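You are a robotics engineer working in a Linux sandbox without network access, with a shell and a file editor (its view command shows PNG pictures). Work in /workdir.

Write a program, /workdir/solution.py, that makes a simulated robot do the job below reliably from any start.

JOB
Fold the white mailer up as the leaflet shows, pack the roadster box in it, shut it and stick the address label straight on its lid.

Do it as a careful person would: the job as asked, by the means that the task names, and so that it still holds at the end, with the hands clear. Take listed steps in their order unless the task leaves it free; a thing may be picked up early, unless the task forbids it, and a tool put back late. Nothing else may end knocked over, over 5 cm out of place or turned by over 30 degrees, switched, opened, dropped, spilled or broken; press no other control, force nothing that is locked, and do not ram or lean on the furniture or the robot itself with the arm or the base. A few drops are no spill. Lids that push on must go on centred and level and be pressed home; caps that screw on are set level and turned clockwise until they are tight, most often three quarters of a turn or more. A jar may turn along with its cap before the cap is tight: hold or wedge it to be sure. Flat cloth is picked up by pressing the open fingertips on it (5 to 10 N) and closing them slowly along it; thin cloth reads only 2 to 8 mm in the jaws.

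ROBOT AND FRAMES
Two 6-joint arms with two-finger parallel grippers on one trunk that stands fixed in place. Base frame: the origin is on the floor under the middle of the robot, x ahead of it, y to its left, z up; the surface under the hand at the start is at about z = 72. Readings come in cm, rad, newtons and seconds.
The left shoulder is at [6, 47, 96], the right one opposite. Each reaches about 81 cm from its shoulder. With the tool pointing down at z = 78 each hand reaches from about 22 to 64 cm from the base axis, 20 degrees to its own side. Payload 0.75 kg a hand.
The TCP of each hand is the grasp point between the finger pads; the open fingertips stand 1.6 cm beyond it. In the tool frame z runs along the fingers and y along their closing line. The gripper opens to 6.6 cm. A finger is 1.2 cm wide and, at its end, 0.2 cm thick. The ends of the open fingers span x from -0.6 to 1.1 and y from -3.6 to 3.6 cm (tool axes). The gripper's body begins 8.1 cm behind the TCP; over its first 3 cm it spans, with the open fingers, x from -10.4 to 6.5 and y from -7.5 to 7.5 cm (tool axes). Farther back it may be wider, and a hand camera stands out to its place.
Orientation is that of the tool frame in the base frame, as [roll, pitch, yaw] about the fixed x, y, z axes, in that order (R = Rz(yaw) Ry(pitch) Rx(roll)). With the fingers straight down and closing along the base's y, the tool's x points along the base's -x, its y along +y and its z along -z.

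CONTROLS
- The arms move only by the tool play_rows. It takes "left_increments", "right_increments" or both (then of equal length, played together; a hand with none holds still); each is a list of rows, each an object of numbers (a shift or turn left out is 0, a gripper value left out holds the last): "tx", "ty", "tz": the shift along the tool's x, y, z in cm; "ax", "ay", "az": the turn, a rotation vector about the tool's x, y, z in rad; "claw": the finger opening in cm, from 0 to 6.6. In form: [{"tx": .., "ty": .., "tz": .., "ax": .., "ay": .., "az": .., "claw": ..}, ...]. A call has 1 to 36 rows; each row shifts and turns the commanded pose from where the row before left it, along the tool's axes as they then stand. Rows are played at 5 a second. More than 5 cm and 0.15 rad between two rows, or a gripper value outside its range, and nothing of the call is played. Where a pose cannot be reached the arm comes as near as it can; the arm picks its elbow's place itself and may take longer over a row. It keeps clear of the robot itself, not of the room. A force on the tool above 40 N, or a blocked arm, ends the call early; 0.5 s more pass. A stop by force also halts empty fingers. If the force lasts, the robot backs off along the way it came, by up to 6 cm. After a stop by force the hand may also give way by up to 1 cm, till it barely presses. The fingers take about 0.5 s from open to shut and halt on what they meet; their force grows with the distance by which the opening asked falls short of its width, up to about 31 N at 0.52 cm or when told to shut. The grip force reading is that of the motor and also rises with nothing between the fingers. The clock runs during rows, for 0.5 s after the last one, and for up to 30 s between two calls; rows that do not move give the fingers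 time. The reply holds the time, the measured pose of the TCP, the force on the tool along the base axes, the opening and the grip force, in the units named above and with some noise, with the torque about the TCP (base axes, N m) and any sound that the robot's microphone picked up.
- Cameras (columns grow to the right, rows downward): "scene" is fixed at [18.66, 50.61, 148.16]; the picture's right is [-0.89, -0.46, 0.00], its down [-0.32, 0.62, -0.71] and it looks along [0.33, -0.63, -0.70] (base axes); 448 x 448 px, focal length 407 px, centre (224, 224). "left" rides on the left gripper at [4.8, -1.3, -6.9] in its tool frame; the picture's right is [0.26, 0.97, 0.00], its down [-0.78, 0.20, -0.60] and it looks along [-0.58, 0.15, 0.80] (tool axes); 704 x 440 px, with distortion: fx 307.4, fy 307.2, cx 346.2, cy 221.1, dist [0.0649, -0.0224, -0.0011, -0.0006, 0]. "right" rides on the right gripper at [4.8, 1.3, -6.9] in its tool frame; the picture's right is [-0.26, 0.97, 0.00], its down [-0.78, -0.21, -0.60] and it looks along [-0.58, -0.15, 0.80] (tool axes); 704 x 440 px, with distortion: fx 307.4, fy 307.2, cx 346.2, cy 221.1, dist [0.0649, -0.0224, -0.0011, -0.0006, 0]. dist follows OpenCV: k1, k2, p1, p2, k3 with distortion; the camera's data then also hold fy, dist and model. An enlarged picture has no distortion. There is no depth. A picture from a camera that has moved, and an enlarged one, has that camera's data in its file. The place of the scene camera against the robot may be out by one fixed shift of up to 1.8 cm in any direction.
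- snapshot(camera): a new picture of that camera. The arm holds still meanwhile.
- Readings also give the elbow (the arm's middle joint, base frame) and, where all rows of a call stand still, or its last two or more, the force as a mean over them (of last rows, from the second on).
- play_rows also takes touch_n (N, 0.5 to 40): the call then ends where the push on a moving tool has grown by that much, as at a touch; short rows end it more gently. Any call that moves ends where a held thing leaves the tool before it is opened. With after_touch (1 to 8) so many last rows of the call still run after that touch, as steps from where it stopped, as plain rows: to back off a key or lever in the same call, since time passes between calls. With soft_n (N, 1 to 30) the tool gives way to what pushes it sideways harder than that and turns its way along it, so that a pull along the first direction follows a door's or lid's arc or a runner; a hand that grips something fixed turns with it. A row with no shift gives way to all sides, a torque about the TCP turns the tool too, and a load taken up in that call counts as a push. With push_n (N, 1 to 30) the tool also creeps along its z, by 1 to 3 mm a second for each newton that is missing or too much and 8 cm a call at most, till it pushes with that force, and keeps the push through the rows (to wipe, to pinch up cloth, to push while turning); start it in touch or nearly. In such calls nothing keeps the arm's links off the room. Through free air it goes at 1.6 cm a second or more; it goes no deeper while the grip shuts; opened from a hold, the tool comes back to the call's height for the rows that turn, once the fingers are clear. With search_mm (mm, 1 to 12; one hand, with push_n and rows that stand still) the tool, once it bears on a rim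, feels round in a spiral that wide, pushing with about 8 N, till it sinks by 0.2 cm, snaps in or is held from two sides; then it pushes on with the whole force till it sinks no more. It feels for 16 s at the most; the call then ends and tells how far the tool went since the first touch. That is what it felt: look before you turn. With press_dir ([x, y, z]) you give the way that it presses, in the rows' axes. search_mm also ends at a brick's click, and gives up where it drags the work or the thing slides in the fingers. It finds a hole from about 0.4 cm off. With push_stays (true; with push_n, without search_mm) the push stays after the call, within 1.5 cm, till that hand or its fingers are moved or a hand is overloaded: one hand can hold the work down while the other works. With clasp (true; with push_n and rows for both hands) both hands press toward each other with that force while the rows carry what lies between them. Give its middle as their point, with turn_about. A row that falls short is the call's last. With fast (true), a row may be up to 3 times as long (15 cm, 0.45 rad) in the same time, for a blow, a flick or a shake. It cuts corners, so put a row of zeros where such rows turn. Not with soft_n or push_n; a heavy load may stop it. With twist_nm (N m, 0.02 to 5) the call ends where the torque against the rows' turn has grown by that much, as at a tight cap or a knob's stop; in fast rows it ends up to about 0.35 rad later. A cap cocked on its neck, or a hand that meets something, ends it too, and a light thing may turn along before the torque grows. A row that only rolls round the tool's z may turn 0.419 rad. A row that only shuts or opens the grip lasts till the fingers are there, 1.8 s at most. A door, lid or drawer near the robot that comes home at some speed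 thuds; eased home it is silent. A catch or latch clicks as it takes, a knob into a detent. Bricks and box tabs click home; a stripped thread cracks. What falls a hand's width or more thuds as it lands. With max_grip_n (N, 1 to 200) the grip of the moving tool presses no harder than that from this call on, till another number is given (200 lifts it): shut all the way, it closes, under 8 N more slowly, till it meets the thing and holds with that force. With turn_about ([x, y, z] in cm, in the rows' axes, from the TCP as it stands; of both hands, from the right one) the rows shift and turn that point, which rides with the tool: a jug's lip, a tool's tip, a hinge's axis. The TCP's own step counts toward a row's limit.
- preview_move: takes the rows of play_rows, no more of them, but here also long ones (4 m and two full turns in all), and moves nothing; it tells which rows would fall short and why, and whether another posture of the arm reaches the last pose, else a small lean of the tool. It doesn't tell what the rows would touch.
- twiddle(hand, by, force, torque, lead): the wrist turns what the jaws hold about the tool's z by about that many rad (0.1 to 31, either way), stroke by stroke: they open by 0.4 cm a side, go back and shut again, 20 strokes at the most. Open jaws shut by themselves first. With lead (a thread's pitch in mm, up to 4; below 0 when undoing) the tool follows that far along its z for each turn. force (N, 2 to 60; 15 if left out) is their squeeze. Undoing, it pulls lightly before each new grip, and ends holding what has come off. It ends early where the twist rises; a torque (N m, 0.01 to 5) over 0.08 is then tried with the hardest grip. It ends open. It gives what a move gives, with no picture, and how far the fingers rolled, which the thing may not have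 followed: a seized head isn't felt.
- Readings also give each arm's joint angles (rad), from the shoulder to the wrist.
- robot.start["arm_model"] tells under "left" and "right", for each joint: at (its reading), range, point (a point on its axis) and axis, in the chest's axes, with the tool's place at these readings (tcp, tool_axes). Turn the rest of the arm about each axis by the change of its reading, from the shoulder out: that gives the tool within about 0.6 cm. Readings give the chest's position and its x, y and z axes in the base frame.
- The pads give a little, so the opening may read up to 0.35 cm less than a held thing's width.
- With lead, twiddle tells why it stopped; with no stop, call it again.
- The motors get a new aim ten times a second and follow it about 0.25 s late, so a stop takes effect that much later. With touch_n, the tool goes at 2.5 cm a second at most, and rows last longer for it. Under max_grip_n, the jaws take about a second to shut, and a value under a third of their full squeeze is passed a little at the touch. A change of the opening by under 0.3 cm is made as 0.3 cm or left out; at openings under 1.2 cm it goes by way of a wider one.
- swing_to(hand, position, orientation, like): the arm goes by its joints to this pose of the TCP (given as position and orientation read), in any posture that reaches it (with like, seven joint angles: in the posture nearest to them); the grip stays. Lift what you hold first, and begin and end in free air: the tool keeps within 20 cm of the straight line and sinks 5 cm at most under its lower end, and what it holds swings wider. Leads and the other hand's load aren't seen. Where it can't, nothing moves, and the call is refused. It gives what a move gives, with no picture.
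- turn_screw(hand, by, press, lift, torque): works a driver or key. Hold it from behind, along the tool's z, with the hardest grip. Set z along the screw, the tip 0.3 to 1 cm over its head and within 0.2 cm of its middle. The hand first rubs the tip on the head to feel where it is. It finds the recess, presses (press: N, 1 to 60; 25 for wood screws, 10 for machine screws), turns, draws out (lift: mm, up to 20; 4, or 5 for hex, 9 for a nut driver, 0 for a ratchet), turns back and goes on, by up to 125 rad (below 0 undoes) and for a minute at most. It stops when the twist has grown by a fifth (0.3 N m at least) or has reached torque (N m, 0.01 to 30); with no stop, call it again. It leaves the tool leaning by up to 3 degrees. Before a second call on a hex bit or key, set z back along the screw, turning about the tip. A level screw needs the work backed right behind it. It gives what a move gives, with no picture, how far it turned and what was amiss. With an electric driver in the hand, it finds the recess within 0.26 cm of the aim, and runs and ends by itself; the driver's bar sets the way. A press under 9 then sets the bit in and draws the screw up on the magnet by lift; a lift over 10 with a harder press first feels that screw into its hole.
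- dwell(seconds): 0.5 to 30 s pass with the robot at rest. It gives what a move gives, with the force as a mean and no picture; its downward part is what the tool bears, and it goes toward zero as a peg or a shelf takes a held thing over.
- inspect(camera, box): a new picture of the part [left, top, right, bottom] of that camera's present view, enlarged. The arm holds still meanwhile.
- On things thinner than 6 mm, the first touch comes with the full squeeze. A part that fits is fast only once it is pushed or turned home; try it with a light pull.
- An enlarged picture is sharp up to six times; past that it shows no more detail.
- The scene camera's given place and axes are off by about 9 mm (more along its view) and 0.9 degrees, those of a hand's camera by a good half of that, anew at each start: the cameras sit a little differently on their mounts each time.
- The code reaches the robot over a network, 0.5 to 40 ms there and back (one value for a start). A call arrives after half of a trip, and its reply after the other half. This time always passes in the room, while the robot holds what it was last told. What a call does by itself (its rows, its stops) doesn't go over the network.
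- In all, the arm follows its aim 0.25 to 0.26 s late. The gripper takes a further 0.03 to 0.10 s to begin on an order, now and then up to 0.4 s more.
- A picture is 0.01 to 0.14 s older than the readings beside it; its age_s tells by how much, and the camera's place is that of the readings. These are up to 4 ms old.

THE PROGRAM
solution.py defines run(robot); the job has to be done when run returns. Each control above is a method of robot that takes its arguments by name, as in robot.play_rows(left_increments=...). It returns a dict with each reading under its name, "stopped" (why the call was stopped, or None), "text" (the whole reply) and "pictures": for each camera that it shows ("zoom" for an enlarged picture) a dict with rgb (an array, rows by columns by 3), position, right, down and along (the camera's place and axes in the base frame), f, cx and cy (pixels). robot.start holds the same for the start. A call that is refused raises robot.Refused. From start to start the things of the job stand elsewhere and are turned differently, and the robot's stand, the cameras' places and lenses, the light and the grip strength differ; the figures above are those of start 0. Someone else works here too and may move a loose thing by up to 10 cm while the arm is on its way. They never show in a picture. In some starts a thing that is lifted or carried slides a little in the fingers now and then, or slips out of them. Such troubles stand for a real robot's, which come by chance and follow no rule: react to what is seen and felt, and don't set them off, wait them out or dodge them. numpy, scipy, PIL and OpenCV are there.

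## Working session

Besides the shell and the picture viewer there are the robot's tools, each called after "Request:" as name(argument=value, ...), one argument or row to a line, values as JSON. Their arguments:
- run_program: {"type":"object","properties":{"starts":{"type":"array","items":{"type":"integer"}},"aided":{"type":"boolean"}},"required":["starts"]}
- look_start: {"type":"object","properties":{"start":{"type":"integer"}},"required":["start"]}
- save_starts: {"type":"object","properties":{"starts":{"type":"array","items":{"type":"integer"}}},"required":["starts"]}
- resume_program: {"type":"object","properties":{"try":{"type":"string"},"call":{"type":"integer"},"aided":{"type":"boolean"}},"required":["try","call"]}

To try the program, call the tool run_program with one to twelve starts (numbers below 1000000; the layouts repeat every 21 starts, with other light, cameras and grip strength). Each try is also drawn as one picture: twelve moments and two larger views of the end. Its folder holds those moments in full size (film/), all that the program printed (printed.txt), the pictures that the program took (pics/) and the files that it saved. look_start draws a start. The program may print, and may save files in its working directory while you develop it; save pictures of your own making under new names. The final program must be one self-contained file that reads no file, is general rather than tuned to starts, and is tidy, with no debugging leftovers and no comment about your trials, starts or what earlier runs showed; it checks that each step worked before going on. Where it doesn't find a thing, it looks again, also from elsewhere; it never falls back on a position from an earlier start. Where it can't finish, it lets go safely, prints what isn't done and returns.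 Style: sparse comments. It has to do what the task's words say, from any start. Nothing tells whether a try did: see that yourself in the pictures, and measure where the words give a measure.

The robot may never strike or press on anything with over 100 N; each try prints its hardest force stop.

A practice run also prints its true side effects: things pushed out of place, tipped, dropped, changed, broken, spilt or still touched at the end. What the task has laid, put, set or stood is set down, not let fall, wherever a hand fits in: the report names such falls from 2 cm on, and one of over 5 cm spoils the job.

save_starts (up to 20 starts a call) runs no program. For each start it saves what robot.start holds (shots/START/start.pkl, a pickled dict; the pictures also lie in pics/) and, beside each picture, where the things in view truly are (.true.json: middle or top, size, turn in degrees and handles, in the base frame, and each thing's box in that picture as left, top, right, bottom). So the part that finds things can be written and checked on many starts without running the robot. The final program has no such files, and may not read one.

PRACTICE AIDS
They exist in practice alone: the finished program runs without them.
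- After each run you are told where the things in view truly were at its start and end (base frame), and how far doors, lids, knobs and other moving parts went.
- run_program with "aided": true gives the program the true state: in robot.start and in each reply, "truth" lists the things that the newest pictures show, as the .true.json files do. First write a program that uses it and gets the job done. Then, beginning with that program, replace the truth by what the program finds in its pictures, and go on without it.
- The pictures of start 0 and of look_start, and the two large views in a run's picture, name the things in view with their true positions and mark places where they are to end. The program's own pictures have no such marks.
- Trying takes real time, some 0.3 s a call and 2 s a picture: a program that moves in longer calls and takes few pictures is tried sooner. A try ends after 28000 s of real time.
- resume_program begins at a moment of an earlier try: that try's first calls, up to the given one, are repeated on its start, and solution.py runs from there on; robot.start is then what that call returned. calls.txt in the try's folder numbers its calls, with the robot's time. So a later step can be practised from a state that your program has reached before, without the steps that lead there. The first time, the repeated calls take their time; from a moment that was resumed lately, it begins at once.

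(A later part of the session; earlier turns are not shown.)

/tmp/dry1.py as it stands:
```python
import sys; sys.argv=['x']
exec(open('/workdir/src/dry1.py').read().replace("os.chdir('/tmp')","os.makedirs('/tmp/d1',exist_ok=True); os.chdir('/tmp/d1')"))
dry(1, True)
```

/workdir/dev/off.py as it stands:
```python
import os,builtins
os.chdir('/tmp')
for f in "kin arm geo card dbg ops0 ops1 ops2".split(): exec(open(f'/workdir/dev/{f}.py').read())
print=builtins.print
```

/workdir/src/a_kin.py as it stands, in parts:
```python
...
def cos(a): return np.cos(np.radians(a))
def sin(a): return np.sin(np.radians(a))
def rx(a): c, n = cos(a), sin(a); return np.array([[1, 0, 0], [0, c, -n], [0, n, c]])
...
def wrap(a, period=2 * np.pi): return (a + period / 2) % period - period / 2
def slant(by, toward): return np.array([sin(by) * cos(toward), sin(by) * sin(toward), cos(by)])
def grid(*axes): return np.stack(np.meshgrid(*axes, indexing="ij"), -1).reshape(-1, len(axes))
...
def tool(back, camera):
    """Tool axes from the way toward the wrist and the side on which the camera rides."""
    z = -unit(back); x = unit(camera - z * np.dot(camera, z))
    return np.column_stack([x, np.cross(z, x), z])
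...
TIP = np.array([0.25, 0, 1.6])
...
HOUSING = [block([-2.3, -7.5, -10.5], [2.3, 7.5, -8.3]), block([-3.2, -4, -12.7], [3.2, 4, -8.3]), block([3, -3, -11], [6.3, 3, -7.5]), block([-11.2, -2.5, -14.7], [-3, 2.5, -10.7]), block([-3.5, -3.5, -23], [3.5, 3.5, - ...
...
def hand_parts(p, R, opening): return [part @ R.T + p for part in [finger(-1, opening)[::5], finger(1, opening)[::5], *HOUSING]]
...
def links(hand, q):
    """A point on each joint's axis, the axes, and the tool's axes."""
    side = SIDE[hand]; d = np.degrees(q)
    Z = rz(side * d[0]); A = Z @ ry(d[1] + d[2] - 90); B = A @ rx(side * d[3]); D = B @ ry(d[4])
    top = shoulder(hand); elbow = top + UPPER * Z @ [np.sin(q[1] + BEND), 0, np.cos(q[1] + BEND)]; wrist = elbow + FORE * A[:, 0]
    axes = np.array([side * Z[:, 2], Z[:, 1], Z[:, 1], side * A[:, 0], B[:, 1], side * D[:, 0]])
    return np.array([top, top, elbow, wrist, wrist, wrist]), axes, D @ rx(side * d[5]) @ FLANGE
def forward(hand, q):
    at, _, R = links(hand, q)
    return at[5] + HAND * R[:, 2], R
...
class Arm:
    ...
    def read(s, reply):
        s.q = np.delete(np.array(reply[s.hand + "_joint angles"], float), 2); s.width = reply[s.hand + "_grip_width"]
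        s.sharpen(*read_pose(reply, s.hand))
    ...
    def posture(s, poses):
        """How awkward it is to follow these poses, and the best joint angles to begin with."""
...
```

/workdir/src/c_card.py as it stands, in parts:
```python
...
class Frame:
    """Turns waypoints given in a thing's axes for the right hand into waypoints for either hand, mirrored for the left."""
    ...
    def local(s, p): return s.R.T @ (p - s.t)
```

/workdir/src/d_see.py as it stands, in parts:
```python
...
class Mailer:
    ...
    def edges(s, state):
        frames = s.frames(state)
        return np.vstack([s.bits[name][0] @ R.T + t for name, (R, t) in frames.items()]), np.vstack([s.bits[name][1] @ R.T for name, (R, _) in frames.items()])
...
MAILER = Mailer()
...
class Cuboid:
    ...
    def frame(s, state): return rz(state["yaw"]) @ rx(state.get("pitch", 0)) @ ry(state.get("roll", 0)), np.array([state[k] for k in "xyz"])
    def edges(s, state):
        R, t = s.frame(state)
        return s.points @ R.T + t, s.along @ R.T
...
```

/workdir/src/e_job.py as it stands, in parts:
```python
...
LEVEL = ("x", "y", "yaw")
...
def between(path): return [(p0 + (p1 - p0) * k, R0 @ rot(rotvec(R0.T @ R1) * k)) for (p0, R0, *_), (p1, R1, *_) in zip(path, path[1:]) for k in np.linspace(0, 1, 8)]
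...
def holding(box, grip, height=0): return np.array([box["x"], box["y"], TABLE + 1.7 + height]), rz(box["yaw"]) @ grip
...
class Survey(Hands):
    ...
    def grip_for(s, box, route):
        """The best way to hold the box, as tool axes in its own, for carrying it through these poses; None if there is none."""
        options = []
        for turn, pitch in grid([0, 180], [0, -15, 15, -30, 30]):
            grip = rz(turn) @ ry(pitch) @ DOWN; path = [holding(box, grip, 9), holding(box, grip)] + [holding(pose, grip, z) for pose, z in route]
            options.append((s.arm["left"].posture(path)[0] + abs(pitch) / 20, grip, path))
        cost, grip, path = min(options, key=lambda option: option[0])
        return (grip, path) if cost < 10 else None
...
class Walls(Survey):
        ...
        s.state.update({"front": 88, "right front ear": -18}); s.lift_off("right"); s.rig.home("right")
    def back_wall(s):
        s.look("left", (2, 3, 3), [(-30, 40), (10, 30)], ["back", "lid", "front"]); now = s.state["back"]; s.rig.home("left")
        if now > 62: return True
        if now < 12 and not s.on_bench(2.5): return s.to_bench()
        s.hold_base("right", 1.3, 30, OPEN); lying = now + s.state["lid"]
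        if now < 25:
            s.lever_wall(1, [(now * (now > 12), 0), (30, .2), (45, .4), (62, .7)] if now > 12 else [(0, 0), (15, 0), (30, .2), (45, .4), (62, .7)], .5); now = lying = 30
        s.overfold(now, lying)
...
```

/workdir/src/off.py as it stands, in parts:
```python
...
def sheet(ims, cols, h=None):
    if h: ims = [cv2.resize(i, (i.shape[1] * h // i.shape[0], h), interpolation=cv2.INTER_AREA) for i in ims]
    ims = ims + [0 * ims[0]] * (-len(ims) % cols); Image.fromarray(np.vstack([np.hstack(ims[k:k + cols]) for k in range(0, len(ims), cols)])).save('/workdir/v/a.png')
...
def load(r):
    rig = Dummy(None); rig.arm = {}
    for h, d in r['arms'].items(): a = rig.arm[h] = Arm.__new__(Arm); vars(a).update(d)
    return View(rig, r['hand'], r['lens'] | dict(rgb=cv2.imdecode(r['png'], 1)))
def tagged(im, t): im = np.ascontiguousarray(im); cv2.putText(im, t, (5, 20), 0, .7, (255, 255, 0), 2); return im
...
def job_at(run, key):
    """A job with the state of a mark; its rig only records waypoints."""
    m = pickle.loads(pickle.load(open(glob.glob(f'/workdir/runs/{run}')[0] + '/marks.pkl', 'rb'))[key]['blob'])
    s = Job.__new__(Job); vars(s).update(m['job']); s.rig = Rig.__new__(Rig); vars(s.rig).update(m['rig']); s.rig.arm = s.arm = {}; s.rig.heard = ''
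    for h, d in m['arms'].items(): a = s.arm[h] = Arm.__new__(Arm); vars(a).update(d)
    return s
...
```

```bash
cd /workdir/runs; grep -n "  ! " 130_start7/log.txt | cut -c1-260 | head -14; sed -n '/== label_lid/,/TROUBLE/p' 130_start7/log.txt | cut -c1-200; cat ../src/dry.py | head -70
```

```text
34:  ! 320 heard: click, click
46:  ! 437 heard: click, click
77:  ! refused swing_to it found no way there; nothing moved
78:  ! 681 right hand out of reach, approached as far as the arm can: row 6 (row 6: the arm would meet the robot's body; short by 0.6 cm and 0.0 rad) the right forearm leant on some
83:  ! 683 the right forearm leant on something, up to 16 N
84:  ! 684 the right forearm leant on something, up to 15 N
85:  ! 685 the right forearm leant on something, up to 14 N
86:  ! 692 right hand out of reach, approached as far as the arm can: row 1 (row 1: the arm would meet the robot's body; short by 0.4 cm and 0.0 rad) the right wrist leant on someth
87:  ! 693 hardest press of base, trunk or arm so far: 36 N stops so far: 1
88:  ! 694 right hand out of reach, approached as far as the arm can: row 1 (row 1: the arm would meet the robot's body; short by 0.9 cm and 0.0 rad) the right wrist leant on someth
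89:  ! 695 hardest press of base, trunk or arm so far: 65 N stops so far: 2, the hardest at 49 N
90:  ! 696 hardest press of base, trunk or arm so far: 65 N stops so far: 2, the hardest at 49 N
91:  ! 697 hardest press of base, trunk or arm so far: 65 N stops so far: 2, the hardest at 49 N
92:  ! 698 hardest press of base, trunk or arm so far: 65 N stops so far: 2, the hardest at 49 N
== label_lid @644 sim 935 real 1267 cpu 92
  fit 648 r2.4 0.32 x=36.2-0.05 y=-0.6-0.18 yaw=-94+0.6 F=89-4 LBE=90-3 LT=85+12 RT=84-6 | 
  [664] drag 6: x=40.7 B=91 lid=92 flap=88
  fit 670 r2.4 0.32 x=40.7+0.00 y=-0.8+0.02 yaw=-91+1.2 F=89-4 LBE=89-3 LT=85+12 RT=84-6 | 
  ! refused swing_to it found no way there; nothing moved
  ! 681 right hand out of reach, approached as far as the arm can: row 6 (row 6: the arm would meet the robot's body; short by 0.6 cm and 0.0 rad) the right forearm leant on some
TROUBLE 681 straight < travel < goto < label_lid Trouble('a pose was out of reach')
"""Dry run: ideal arms, flat-shaded pictures, no physics. exec after off.py"""
from scipy.spatial import cKDTree
LAY = pickle.load(open('/workdir/dev/lay.pkl', 'rb'))
class Fake:
    class Refused(Exception): pass
    def __init__(s, n):
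        s.start = pickle.load(open(f'/workdir/shots/{n}/start.pkl', 'rb')); s.L = LAY[n]; s.model = {h: Arm(h, s.start) for h in SIDE}
        s.q = {h: a.q.copy() for h, a in s.model.items()}; s.cmd = {h: forward(h, s.q[h]) for h in SIDE}; s.w = dict.fromkeys(SIDE, 6.6); s.t = 0; s.calls = 0; s.pics = 0; s.stats = {}; s.job = None; s.pinch = .25
        m = s.L['white mailer']; s.state = FLAT | dict(x=m['centre'][0], y=m['centre'][1], yaw=m['yaw'])
        b = s.L['roadster box']; s.box = dict(x=b['centre'][0], y=b['centre'][1], yaw=b['yaw']); b = s.L['address label']; s.label = dict(x=b['centre'][0], y=b['centre'][1], yaw=b['yaw']); s.tag = ''
    def note(s, k, v):
        if v < s.stats.get(k, (99,))[0]: s.stats[k] = round(float(v), 1), s.tag
    def check(s, h):
        a = s.job.arm[h]; parts = a.parts(s.q[h], s.w[h]); P = np.vstack(parts); B = np.vstack(parts[2:]); o = OTHER[h]; k = h[0] + ':'
        s.note(k + 'stand', np.maximum(P[:, 0] - 18, P[:, 2] - 83.5)[np.abs(P[:, 1]) < 40].min(initial=99)); s.note(k + 'bodyz', B[:, 2].min() - 72); s.note(k + 'lim', leeway(s.q[h]) * 10)
        s.note('arms', cKDTree(np.vstack(s.job.arm[o].parts(s.q[o], s.w[o]))).query(P[::2])[0].min())
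        L = (P - [s.label['x'], s.label['y'], 72]) @ rz(s.label['yaw']); s.note(k + 'feeder', norm(np.maximum(np.abs(L - [0, 4.3 + (s.tag in ('peel',)) * 1, 3.75]) - [6, 5.9, 3.75], 0)).min())
        L = (B - [s.box['x'], s.box['y'], 72]) @ rz(s.box['yaw']); s.note(k + 'box', norm(np.maximum(np.abs(L - [0, 0, 1.7]) - [5, 2.2, 1.7], 0)).min())
        s.note(k + 'leaflet', np.maximum(np.where(P[:, 1] > 0, 62.5, 60) + (P[:, 2] - 72) * .6 - P[:, 0], P[:, 2] - 99).min())
        E = MAILER.edges(s.job.state)[0][::3]; s.note(k + 'card', cKDTree(E).query(B[::2])[0].min())
        if s.swinging: s.note(k + 'swingcard', cKDTree(E).query(P[::2])[0].min())
    def reply(s, **more):
        s.calls += 1; r = dict(t=s.t, stopped=None, text="click")
        for h in SIDE:
            q = s.q[h]; p, R = forward(h, q); r |= {h + '_position': p, h + '_orientation': Rotation.from_matrix(R).as_euler('xyz'), h + '_joint angles': np.insert(q, 2, 0), h + '_grip_width': max(s.w[h], s.pinch), h + '_force': ZERO}
        return r | more
    def play_rows(s, left_increments=(), right_increments=(), **o):
        rows = dict(left=left_increments, right=right_increments); n = max(map(len, rows.values())); assert 0 < n <= 36; s.swinging = False
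        if 'touch_n' in o: n = n // 3
        for i in range(n):
            for h in SIDE:
                if not rows[h]: continue
                r = rows[h][i]; p, R = s.cmd[h]; d = np.array([r.get(k, 0) for k in ('tx', 'ty', 'tz')]); a = np.array([r.get(k, 0) for k in ('ax', 'ay', 'az')])
                assert norm(d) <= 5 and norm(a) <= .15 and 0 <= r.get('claw', 0) <= 6.6; json.dumps(r)
                s.cmd[h] = p + R @ d, R @ rot(a); s.w[h] = r.get('claw', s.w[h]); q = inverse(h, *s.cmd[h], s.q[h]); assert q is not None
                arm = s.job.arm[h]; q = q + arm.lag(q, np.zeros(6)) / 2 + arm.lag(q, np.ones(6)) / 2
                s.note(h[0] + ':jump', 10 - 10 * np.abs(q - s.q[h]).max()); s.q[h] = q; s.check(h)
        s.t += n / 5 + .5
        return s.reply(stopped='touch, as was asked' if 'touch_n' in o else None)
    def swing_to(s, hand, position, orientation, like):
        s.cmd[hand] = np.array(position), Rotation.from_euler('xyz', orientation).as_matrix(); q1 = np.delete(like, 2); q0 = s.q[hand]; arm = s.job.arm[hand]; q1 = q1 + arm.lag(q1, q1 - q0)
        s.swinging = np.abs(q1 - q0).max() > .1
        for k in np.linspace(0, 1, 2 + int(np.abs(q1 - q0).max() / .12)): s.q[hand] = q0 + (q1 - q0) * k; s.check(hand)
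        s.t += 1 + np.abs(q1 - q0).max(); return s.reply()
    def dwell(s, seconds): s.t += seconds; return s.reply()
    def snapshot(s, camera):
        s.pics += 1; lens = dict(s.start['pictures'][camera]); v = View.__new__(View); v.lens = lens; v.eye, v.axes = s.model[camera].camera(s.q[camera]); faces = []
        for name, (R, t) in MAILER.frames(s.state).items():
            P = outline_bits(PANELS[name][3])[0] + CARD * UP; P = np.c_[PANELS[name][3], np.full(len(PANELS[name][3]), CARD)]; P = np.vstack([np.linspace(a, b, 6) for a, b in zip(P, np.roll(P, -1, 0))])
            faces.append((P @ R.T + t, np.array([215, 215, 210]) * (.65 + .35 * abs(R[:, 2] @ unit([.2, .4, 1])))))
        def cuboid(pose, c, half, col):
            for k in range(3):
                for sg in (-1, 1):
                    P = np.roll([[sg, -1, -1], [sg, -1, 1], [sg, 1, 1], [sg, 1, -1]], k, 1) * half + c; faces.append((P @ rz(pose['yaw']).T + [pose['x'], pose['y'], 72], np.array(col) * (1 - .15 * (2 - k))))
        cuboid(s.box, [0, 0, 1.7], [5, 2.2, 1.7], [220, 180, 20]); cuboid(s.label, [0, 4.3, 3.7], [6, 5.9, 3.7], [45, 45, 55]); faces.sort(key=lambda f: -norm(f[0].mean(0) - v.eye)); cuboid(s.label, [0, 0, 7.5], [3, 4, 0], [230, 230, 230])
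        im = np.zeros((440, 704, 3), np.uint8) + np.uint8([190, 160, 115])
        for P, col in faces:
            if ((P - v.eye) @ v.axes[:, 2]).min() > 1: cv2.fillPoly(im, [np.int32(v.project(P) * 16)], tuple(map(float, col)), cv2.LINE_AA, 4)
        s.calls += 1; return dict(text="click", stopped=None, pictures={camera: lens | dict(rgb=im, position=v.eye, **dict(zip(('right', 'down', 'along'), v.axes.T)))})
    def inspect(s, camera, box): return dict(text="click", stopped=None, pictures=dict(zoom=dict(rgb=np.zeros((50, 50, 3), np.uint8))))
    def report(s, name):
        lim = dict(stand=1, bodyz=1, lim=1, arms=2.5, feeder=2, box=2, leaflet=2, card=1.2, swingcard=2.5, jump=6)
        print(f'{name}: calls {s.calls} pics {s.pics} t {s.t:.0f}', {k: v for k, v in s.stats.items() if v[0] < lim[k.split(':')[-1]]}); s.stats = {}
```

```bash
cd /workdir/src; grep -B8 "TROUBLE 637" ../runs/130_start2/log.txt | cut -c1-200 | grep -v "^  \!"; cat > /tmp/a.py <<'E'
exec(open('off.py').read())
def report(tag, arm, p, R):
    c, q = arm.posture([(p, R)]); p0, R0 = forward(arm.hand, q); p0 = p0 + R0 @ TIP
    print(tag, 'q', q, 'cost', round(c,1))
    for i, part in enumerate(HOUSING):
        P = grid(*zip(part[0], part[-1])) @ R0.T + p0; k = np.argmin(np.maximum(P[:, 0] - 18, P[:, 2] - 84)); print('   ', i, P[k], end='')
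    at = links(arm.hand, q)[0]; print('\n    elbow', at[2], 'wrist', at[3])
for n in (6, 7):
    s = job_at(f'130_start{n}', 'label_lid'); L = pickle.load(open('/workdir/dev/lay.pkl', 'rb'))[n]['address label']; print(L['centre'], L['yaw'])
    m = Frame(dict(x=L['centre'][0], y=L['centre'][1], yaw=L['yaw']), 'right'); p = np.array([0, -3, 7.5])
    for cam in (U, -U):
        R = tool(slant(65, -90), cam); report(n, s.arm['right'], *m(p - 5 * R[:, 2], R)[:2])
s = job_at('130_start1', 'back_wall'); m = s.frame('left', dict(x=34.8, yaw=-90))
back, lid, drift = 141, 125, 3.4
along, normal = rx(lid).T[1:]; R = tool(cos(30) * U + sin(30) * along, -along); p = [6.5, 5.26 - drift, .14] + 4.81 * rx(back)[:, 1] + 5.7 * along
report('over', s.arm['left'], *m(p, R)[:2]); print(s.arm['left'].errors)
E
python3 /tmp/a.py; python3 -c "
import pickle
L=pickle.load(open('/workdir/dev/lay.pkl','rb'))
for n in sorted(L): l=L[n]['address label']; print(n, l['centre'][:2], l['yaw'], end=' | ')"
```

```text
  [633] fold_ear right back: RBE=81
TROUBLE 637 goto < fold_ear < side < right_side Trouble('a pose was out of reach')
[40.6, -40.8, 79.5] -95.0
6 q [ 0.88  0.49  2.91  0.86 -1.3  -1.37] cost 2.9
    0 [ 20.15 -41.09  79.26]    1 [ 19.6  -41.9   83.38]    2 [ 21.41 -45.09  83.61]    3 [ 19.11 -27.43  85.36]    4 [ 19.79 -42.2   83.84]
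    elbow [ 18.3  -32.09 119.7 ] wrist [ 13.4  -38.03  90.71]
6 q [ 0.86  0.5   2.93  0.83 -1.32  1.78] cost 3.0
    0 [ 20.13 -41.08  79.25]    1 [ 19.58 -41.9   83.37]    2 [ 21.84 -35.8   83.46]    3 [ 18.41 -41.61  85.57]    4 [ 19.78 -42.2   83.82]
    elbow [ 18.82 -32.25 119.53] wrist [ 13.36 -38.53  90.71]
[39.6, -34.6, 79.5] -83.0
7 q [ 0.89  0.48  2.92  0.79 -1.23 -1.41] cost 7.2
    0 [ 19.05 -36.32  78.81]    1 [ 18.82 -35.25  82.9 ]    2 [ 21.04 -41.36  83.19]    3 [ 17.5  -27.21  84.86]    4 [ 19.06 -34.93  83.32]
    elbow [ 17.98 -32.13 119.89] wrist [ 13.17 -38.1   90.89]
7 q [ 0.86  0.49  2.93  0.76 -1.25  1.74] cost 7.3
    0 [ 19.08 -36.33  78.78]    1 [ 18.85 -35.27  82.87]    2 [ 20.7  -32.09  82.77]    3 [ 18.09 -41.4   85.42]    4 [ 19.08 -34.94  83.29]
    elbow [ 18.57 -32.36 119.73] wrist [ 13.21 -38.6   90.88]
over q [ 0.99  0.59  2.25 -0.39 -0.87 -0.53] cost 2.8
    0 [18.16 11.17 81.6 ]    1 [20.12 12.57 85.08]    2 [24.43 13.99 80.42]    3 [21.   14.37 86.58]    4 [20.39 12.41 85.57]
    elbow [ 18.01  28.9  117.53] wrist [22.81 21.66 88.81]
[-0.02 -0.01  0.    0.04  0.   -0.04  0.09  0.16 -0.12  0.   -0.   -0.   -0.14 -0.18  0.02  0.   -0.    0.  ]
0 [51.1, -34.1] -127.0 | 1 [55.3, -39.5] -72.0 | 2 [41.4, -34.8] -98.0 | 3 [51.1, -35.5] -67.0 | 4 [41.1, -39.3] -119.0 | 5 [48.8, -32.7] -107.0 | 6 [40.6, -40.8] -95.0 | 7 [39.6, -34.6] -83.0 | 8 [52.9, -34.6] -79.0 | 9 [44.6, -39.5] -57.0 | 10 [53.9, -44.5] -69.0 | 11 [46.2, -38.1] -91.0 | 12 [43.4, -47.8] -92.0 | 13 [44.1, -47.3] -79.0 | 14 [58.7, -35.1] -58.0 | 15 [55.8, -44.5] -83.0 | 16 [54.7, -40.7] -107.0 | 17 [46.9, -38.4] -56.0 | 18 [52.7, -31.3] -125.0 | 19 [43.2, -33.8] -84.0 | grep: warning: stray \ before !
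```

```bash
cd /workdir/src; grep -B14 "TROUBLE 637" ../runs/130_start2/log.txt | cut -c1-200 | grep -v '^  !'; cat dry1.py dall.sh
```

```text
  fit 625 r2.4 0.44 x=34.9-0.08 y=5.9-0.05 yaw=-90+0.3 LT=88+8 | F=88 lid=-15 RFE=-20 RBE=-2 RO=3 RT=-1 RI=-0
  [633] fold_ear right back: RBE=81
TROUBLE 637 goto < fold_ear < side < right_side Trouble('a pose was out of reach')
exec(open('/workdir/src/off.py').read()); exec(open('/workdir/src/dry.py').read())
os.chdir('/tmp')
def dry(n, quiet=False, only=None, state=None):
    G={}; exec(open('/workdir/solution.py').read(),G); G['STIFFNESS']=1e6; G['SHOTS']=0; G['Arm'].lag=lambda s,q,run: np.zeros(6); G['CHEAT']=0
    f=Fake(n); J=G['Job']; i0=J.__init__
    def init(s,r):
        i0(s,r); f.job=s
        if state: s.rig.home(*SIDE); s.state.update(state); f.state.update(state); s.box=f.box=dict(G['SHELF']); s.rig.height=21*(state.get('lid',0)<80 and state.get('back',0)>30); f.stats={}
    J.__init__=init
    def wrapm(name, before=None, after=None):
        g=getattr(J,name)
        def h(s,*a,**k):
            old=f.tag; f.tag=name
            if before: before(s,*a)
            out=g(s,*a,**k); f.tag=old
            if after: after(s,*a)
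            return out
        h.__name__=name; setattr(J,name,h)
    for n_ in 'pry_ear lever_wall hold_back hold_side fold_ear sweep roll hold_flap fold_wing see_box see_label hold_base gauge overfold'.split(): wrapm(n_)
    wrapm('to_bench', None, lambda s,*a: f.state.update(s.state)); wrapm('drag', None, lambda s,*a: f.state.update(s.state))
    wrapm('look', lambda s,*a: f.state.update(s.state))
    wrapm('take_box', lambda s,*a: setattr(f,'pinch',4.2), lambda s,*a: setattr(f,'pinch',.25))
    if os.environ.get('FAST'): G['fit_mailer']=lambda state,*a: (state,1)
    def staged(step):
        def g(s):
            f.tag=step.__name__; out=step(s)
            if out: f.report(step.__name__)
            if step.__name__=='clear_box': f.box=dict(s.box)
            if step.__name__=='pack': f.box=dict(s.box)
            return out
        g.__name__=step.__name__; return g
    G['STEPS']=[(a,staged(b)) for a,b in G['STEPS'] if not only or b.__name__ in only]
    G['run'](f); t=open('log.txt').read(); print(t if not quiet else [l for l in t.split('\n') if 'STOPPED' in l] or '')
TRAY=dict(front=90,back=88,lid=-6,**{f'{h} {k}':90 for h in SIDE for k in ('front ear','back ear','outer','top','inner')})

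def part(n, only, **state): dry(n, True, only, dict(x=34.5, y=-1.5, yaw=-90) | state)
if __name__=='__main__':
    for n in sys.argv[1:]: dry(int(n), os.environ.get('FAST')) if n.isdigit() else eval(n)
#!/bin/bash
# dall.sh filter n...
f=$1; shift
for n in "$@"; do echo "import sys; sys.argv=['x']
exec(open('/workdir/src/dry1.py').read().replace(\"os.chdir('/tmp')\",\"os.makedirs('/tmp/d$n',exist_ok=True); os.chdir('/tmp/d$n')\"))
dry($n, True)" > /tmp/dry$n.py; done
printf "%s\n" "$@" | xargs -P2 -I{} sh -c 'FAST=1 OMP_NUM_THREADS=1 python3 /tmp/dry{}.py > /tmp/dry{}.txt 2>&1'
for n in "$@"; do echo $n $(grep -E "$f|STOP|Error" /tmp/dry$n.txt); done
```

```bash
cd /workdir/src; sed -n '/== pack/,/TROUBLE 5[6-9]/p' ../runs/130_start1/log.txt | cut -c1-190 | head -24; echo; sed -n '1,/== lay_out/p' ../runs/130_start4/log.txt | cut -c1-190
```

```text
== pack @514 sim 769 real 963 cpu 76
  fit 521 r2.4 0.35 x=36.3+0.09 y=-0.1-0.13 yaw=-91+0.4 F=89-3 LT=89+8 RT=84+13 | lid=2 flap=1
  box 524 true 57.9 19.8 z1.7 92 +0.1 +0.2 +0
  box 527 true 57.9 19.8 z1.7 92 +0.0 -0.0 +0
  [530] take_box: x=36.3 y=-0.1 F=89 LT=89
  fit 541 r2.4 0.19 x=36.9+1.10 y=-1.6-0.39 yaw=-103+0.3 F=89-3 lid=-2+4 flap=0-6 LT=88+7 RT=84+13 | lid=3 flap=-6
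  fit 541 r12 0.39 x=36.9+0.04 y=-1.6-0.15 yaw=-103+0.1 LT=88+7 RT=84+12 | lid=-3 flap=2
  box 544 true 36.1 0.5 z2.0 84 -0.1 -0.1 -0
== left_wing @544 sim 810 real 1023 cpu 84
  fit 551 r2.4 0.39 x=36.9+0.03 y=-1.6-0.16 yaw=-103-0.1 LT=88+7 RT=84+12 | lid=-2 flap=1 LW=-1
TROUBLE 556 goto < hold_side < strayed < left_wing Trouble('the left hand did not get there')
     l tip [7.73 0.51 4.02] err [-0.76  0.51  1.82] w 3.93
     r tip [37.76 -2.47 22.64] err [-0.04 -0.06 -0.36] w 6.57
  [557] trouble: x=38.4 y=-2.9 yaw=-103 lid=-2
  fit 579 r2.4 0.37 x=38.5+0.06 y=-3.0-0.08 yaw=-103+0.5 LT=88+6 RT=84+12 | lid=-2 flap=2 LW=-0
TROUBLE 584 goto < hold_side < strayed < left_wing Trouble('the left hand did not get there')

== survey @0 sim 0 real 0 cpu 1
  calibrate [1.  0.8 0.6 0.9 0.4 0.8] off [0.36 0.91] yaw 1.4 0.3s
== clear_box @16 sim 27 real 31 cpu 6
  box 18 true 49.7 22.6 z1.7 88 -0.9 +0.1 +1
  box 20 true 49.7 22.6 z1.7 88 -1.1 -0.1 +2
TROUBLE 22 take_box < clear_box Trouble('the roadster box is not held')
     l tip [13.68 39.35  1.34] err [ 0.05 -0.   -0.36] w 0.0
     r tip [  2.07 -22.24  22.78] err [ 0.05 -0.09 -0.04] w 6.6
  [23] trouble: x=37.5 y=-17.6 yaw=-36
  box 40 true 43.9 17.0 z1.7 84 -0.7 +0.6 +1
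  box 43 true 43.9 17.0 z1.7 84 -0.9 -0.2 +2
  [46] take_box: 
  box 54 true 58.1 19.8 z1.7 88 -1.1 +0.6 +1
== lay_out @57 sim 74 real 72 cpu 8
```

```bash
cd /workdir/src; cat > /tmp/a.py <<'E'
exec(open('off.py').read())
from scipy.spatial import cKDTree
for n in (1,6,7):
    s = job_at(f'130_start{n}', 'pack'); box = dict(x=57.9, y=19.8, yaw=92); goal = s.state | dict(yaw=box['yaw'] + wrap(s.state['yaw'] - box['yaw'], 180)); s.state.update(lid=2, flap=1)
    grip, path = s.grip_for(box, [(goal, 7), (goal, 0)]); m = s.frame('left'); R = holding(goal, grip)[1]; print(n, 'R x', R[:, 0], 'z', R[:, 2], {k: round(s.state[k], 1) for k in LEVEL})
    def at(u, v, z): return m([u, v, 1.7 + z])[0], R
    E = MAILER.edges(s.state)[0]; T = cKDTree(E)
    for name, way in (('old', [holding(box, grip, 1.2), at(17, -1.5, 1.2), at(16, -1.5, 6), at(0, -1.5, 6), at(0, -.7, 4.8), at(0, -.7, .3)]), ('new', [holding(box, grip, 1.2), at(21, 6, 1.2), at(19, -2, 1.2), at(16, -2, 1.2), at(16, -2, 6), at(0, -2, 6), at(0, -.7, 4.8), at(0, -.7, .3)])):
        print(name, np.array([T.query(np.vstack(hand_parts(p, Q, 4.2)[2:]))[0].min() for p, Q in between(way)]).reshape(-1, 8).min(1))
E
python3 /tmp/a.py; grep -A8 "== pack" ../runs/130_start[67]/log.txt | grep fit | cut -c20-120
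```

```text
1 R x [ 0.01  0.97 -0.26] z [-0.   -0.26 -0.97] {'x': np.float64(36.2), 'y': np.float64(-0.2), 'yaw': np.float64(-90.6)}
old [2.18 3.81 0.1  0.1  0.52]
new [3.5  3.16 4.15 4.09 0.37 0.16 0.52]
6 R x [ 0.01  0.97 -0.26] z [-0.   -0.26 -0.97] {'x': np.float64(36.3), 'y': np.float64(-0.3), 'yaw': np.float64(-90.8)}
old [2.19 3.63 0.08 0.15 0.41]
new [3.49 3.13 3.96 3.9  0.18 0.2  0.41]
7 R x [ 0.    0.97 -0.26] z [-0.   -0.26 -0.97] {'x': np.float64(36.6), 'y': np.float64(-0.2), 'yaw': np.float64(-90.1)}
old [2.14 3.63 0.08 0.15 0.41]
new [3.5  3.13 3.96 3.9  0.17 0.2  0.41]
log.txt-  fit 560 r2.4 0.40 x=36.4-0.07 y=-0.2+0.08 yaw=-90-0.8 LI=86+7 RT=84-12 | lid=-16 flap=1
log.txt-  fit 580 r2.4 0.36 x=36.3+0.01 y=-0.2+0.12 yaw=-90-0.8 LI=86+6 RT=84-12 | lid=-20 flap=1
log.txt-  fit 587 r2.4 0.39 x=36.3+0.04 y=-0.2+0.08 yaw=-90-0.8 LI=86+6 RT=84-12 | lid=-19 flap=2 LW=
log.txt-  fit 472 r2.4 0.43 x=36.6-0.04 y=0.1-0.13 yaw=-91+1.0 LT=85+10 RT=84-12 | lid=-17 flap=2
log.txt-  fit 492 r2.4 0.41 x=36.6-0.03 y=0.1-0.14 yaw=-91+1.0 LT=85+10 RT=84-10 | lid=-17 flap=1
log.txt-  fit 499 r2.4 0.45 x=36.6-0.05 y=0.1-0.16 yaw=-91+0.9 LT=85+10 RT=84-8 | lid=-16 flap=1 LW=1
```

```bash
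cd /workdir/src; python3 - <<'E'
exec(open('off.py').read())
L=pickle.load(open('/workdir/dev/lay.pkl','rb'))
print([k for k in L[0] if not k.startswith('white mailer ')])
for n in sorted(L):
    l=L[n]['address label']; m=Frame(dict(x=l['centre'][0],y=l['centre'][1],yaw=l['yaw']),'right'); out=[]
    for k,t in L[n].items():
        if k.startswith('white mailer') or k in('address label','roadster box') or 'leaflet' in k or 'feeder' in k or 'centre' not in t: continue
        p=m.local(np.array(t['centre'],float)); out.append(f"{k[:10]} ({t['centre'][0]:.0f},{t['centre'][1]:.0f}) uv({p[0]:.0f},{p[1]:.0f}) s{np.int32(t.get('size',[0]))}")
    print(n,l['centre'][:2],l['yaw'],out)
E
```

```text
['white mailer', 'roadster box', 'address label']
0 [51.1, -34.1] -127.0 []
1 [55.3, -39.5] -72.0 []
2 [41.4, -34.8] -98.0 []
3 [51.1, -35.5] -67.0 []
4 [41.1, -39.3] -119.0 []
5 [48.8, -32.7] -107.0 []
6 [40.6, -40.8] -95.0 []
7 [39.6, -34.6] -83.0 []
8 [52.9, -34.6] -79.0 []
9 [44.6, -39.5] -57.0 []
10 [53.9, -44.5] -69.0 []
11 [46.2, -38.1] -91.0 []
12 [43.4, -47.8] -92.0 []
13 [44.1, -47.3] -79.0 []
14 [58.7, -35.1] -58.0 ['red price  (29,-75) uv(18,-46) s[5 2 3]', 'green size (37,-75) uv(22,-40) s[5 2 3]', 'blue t-shi (56,-62) uv(22,-16) s[0]']
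15 [55.8, -44.5] -83.0 []
16 [54.7, -40.7] -107.0 []
17 [46.9, -38.4] -56.0 []
18 [52.7, -31.3] -125.0 []
19 [43.2, -33.8] -84.0 ['blue t-shi (51,-62) uv(29,5) s[0]']
```

```bash
cd /workdir/src; python3 - <<'E'
exec(open('off.py').read())
ims=[]
for n in range(20):
    st=pickle.load(open(f'/workdir/shots/{n}/start.pkl','rb')); p=st['pictures']['scene']
    X,Y=np.meshgrid(np.arange(70,10,-1/3),np.arange(-20,-95,-1/3),indexing='ij'); d=np.stack([X,Y,0*X+75],-1)-p['position']
    c=[d@np.array(p[k])/(d@np.array(p['along']))*p['f']+224 for k in('right','down')]
    im=cv2.remap(p['rgb'],np.float32(c[0]),np.float32(c[1]),cv2.INTER_LINEAR)
    for y in(-40,-60,-80): im[:,int((-20-y)*3)]//=2
    for x in(20,40,60): im[int((70-x)*3)]//=2
    ims.append(tagged(im,str(n)))
sheet(ims,5)
E
```

```text
(no output)
```

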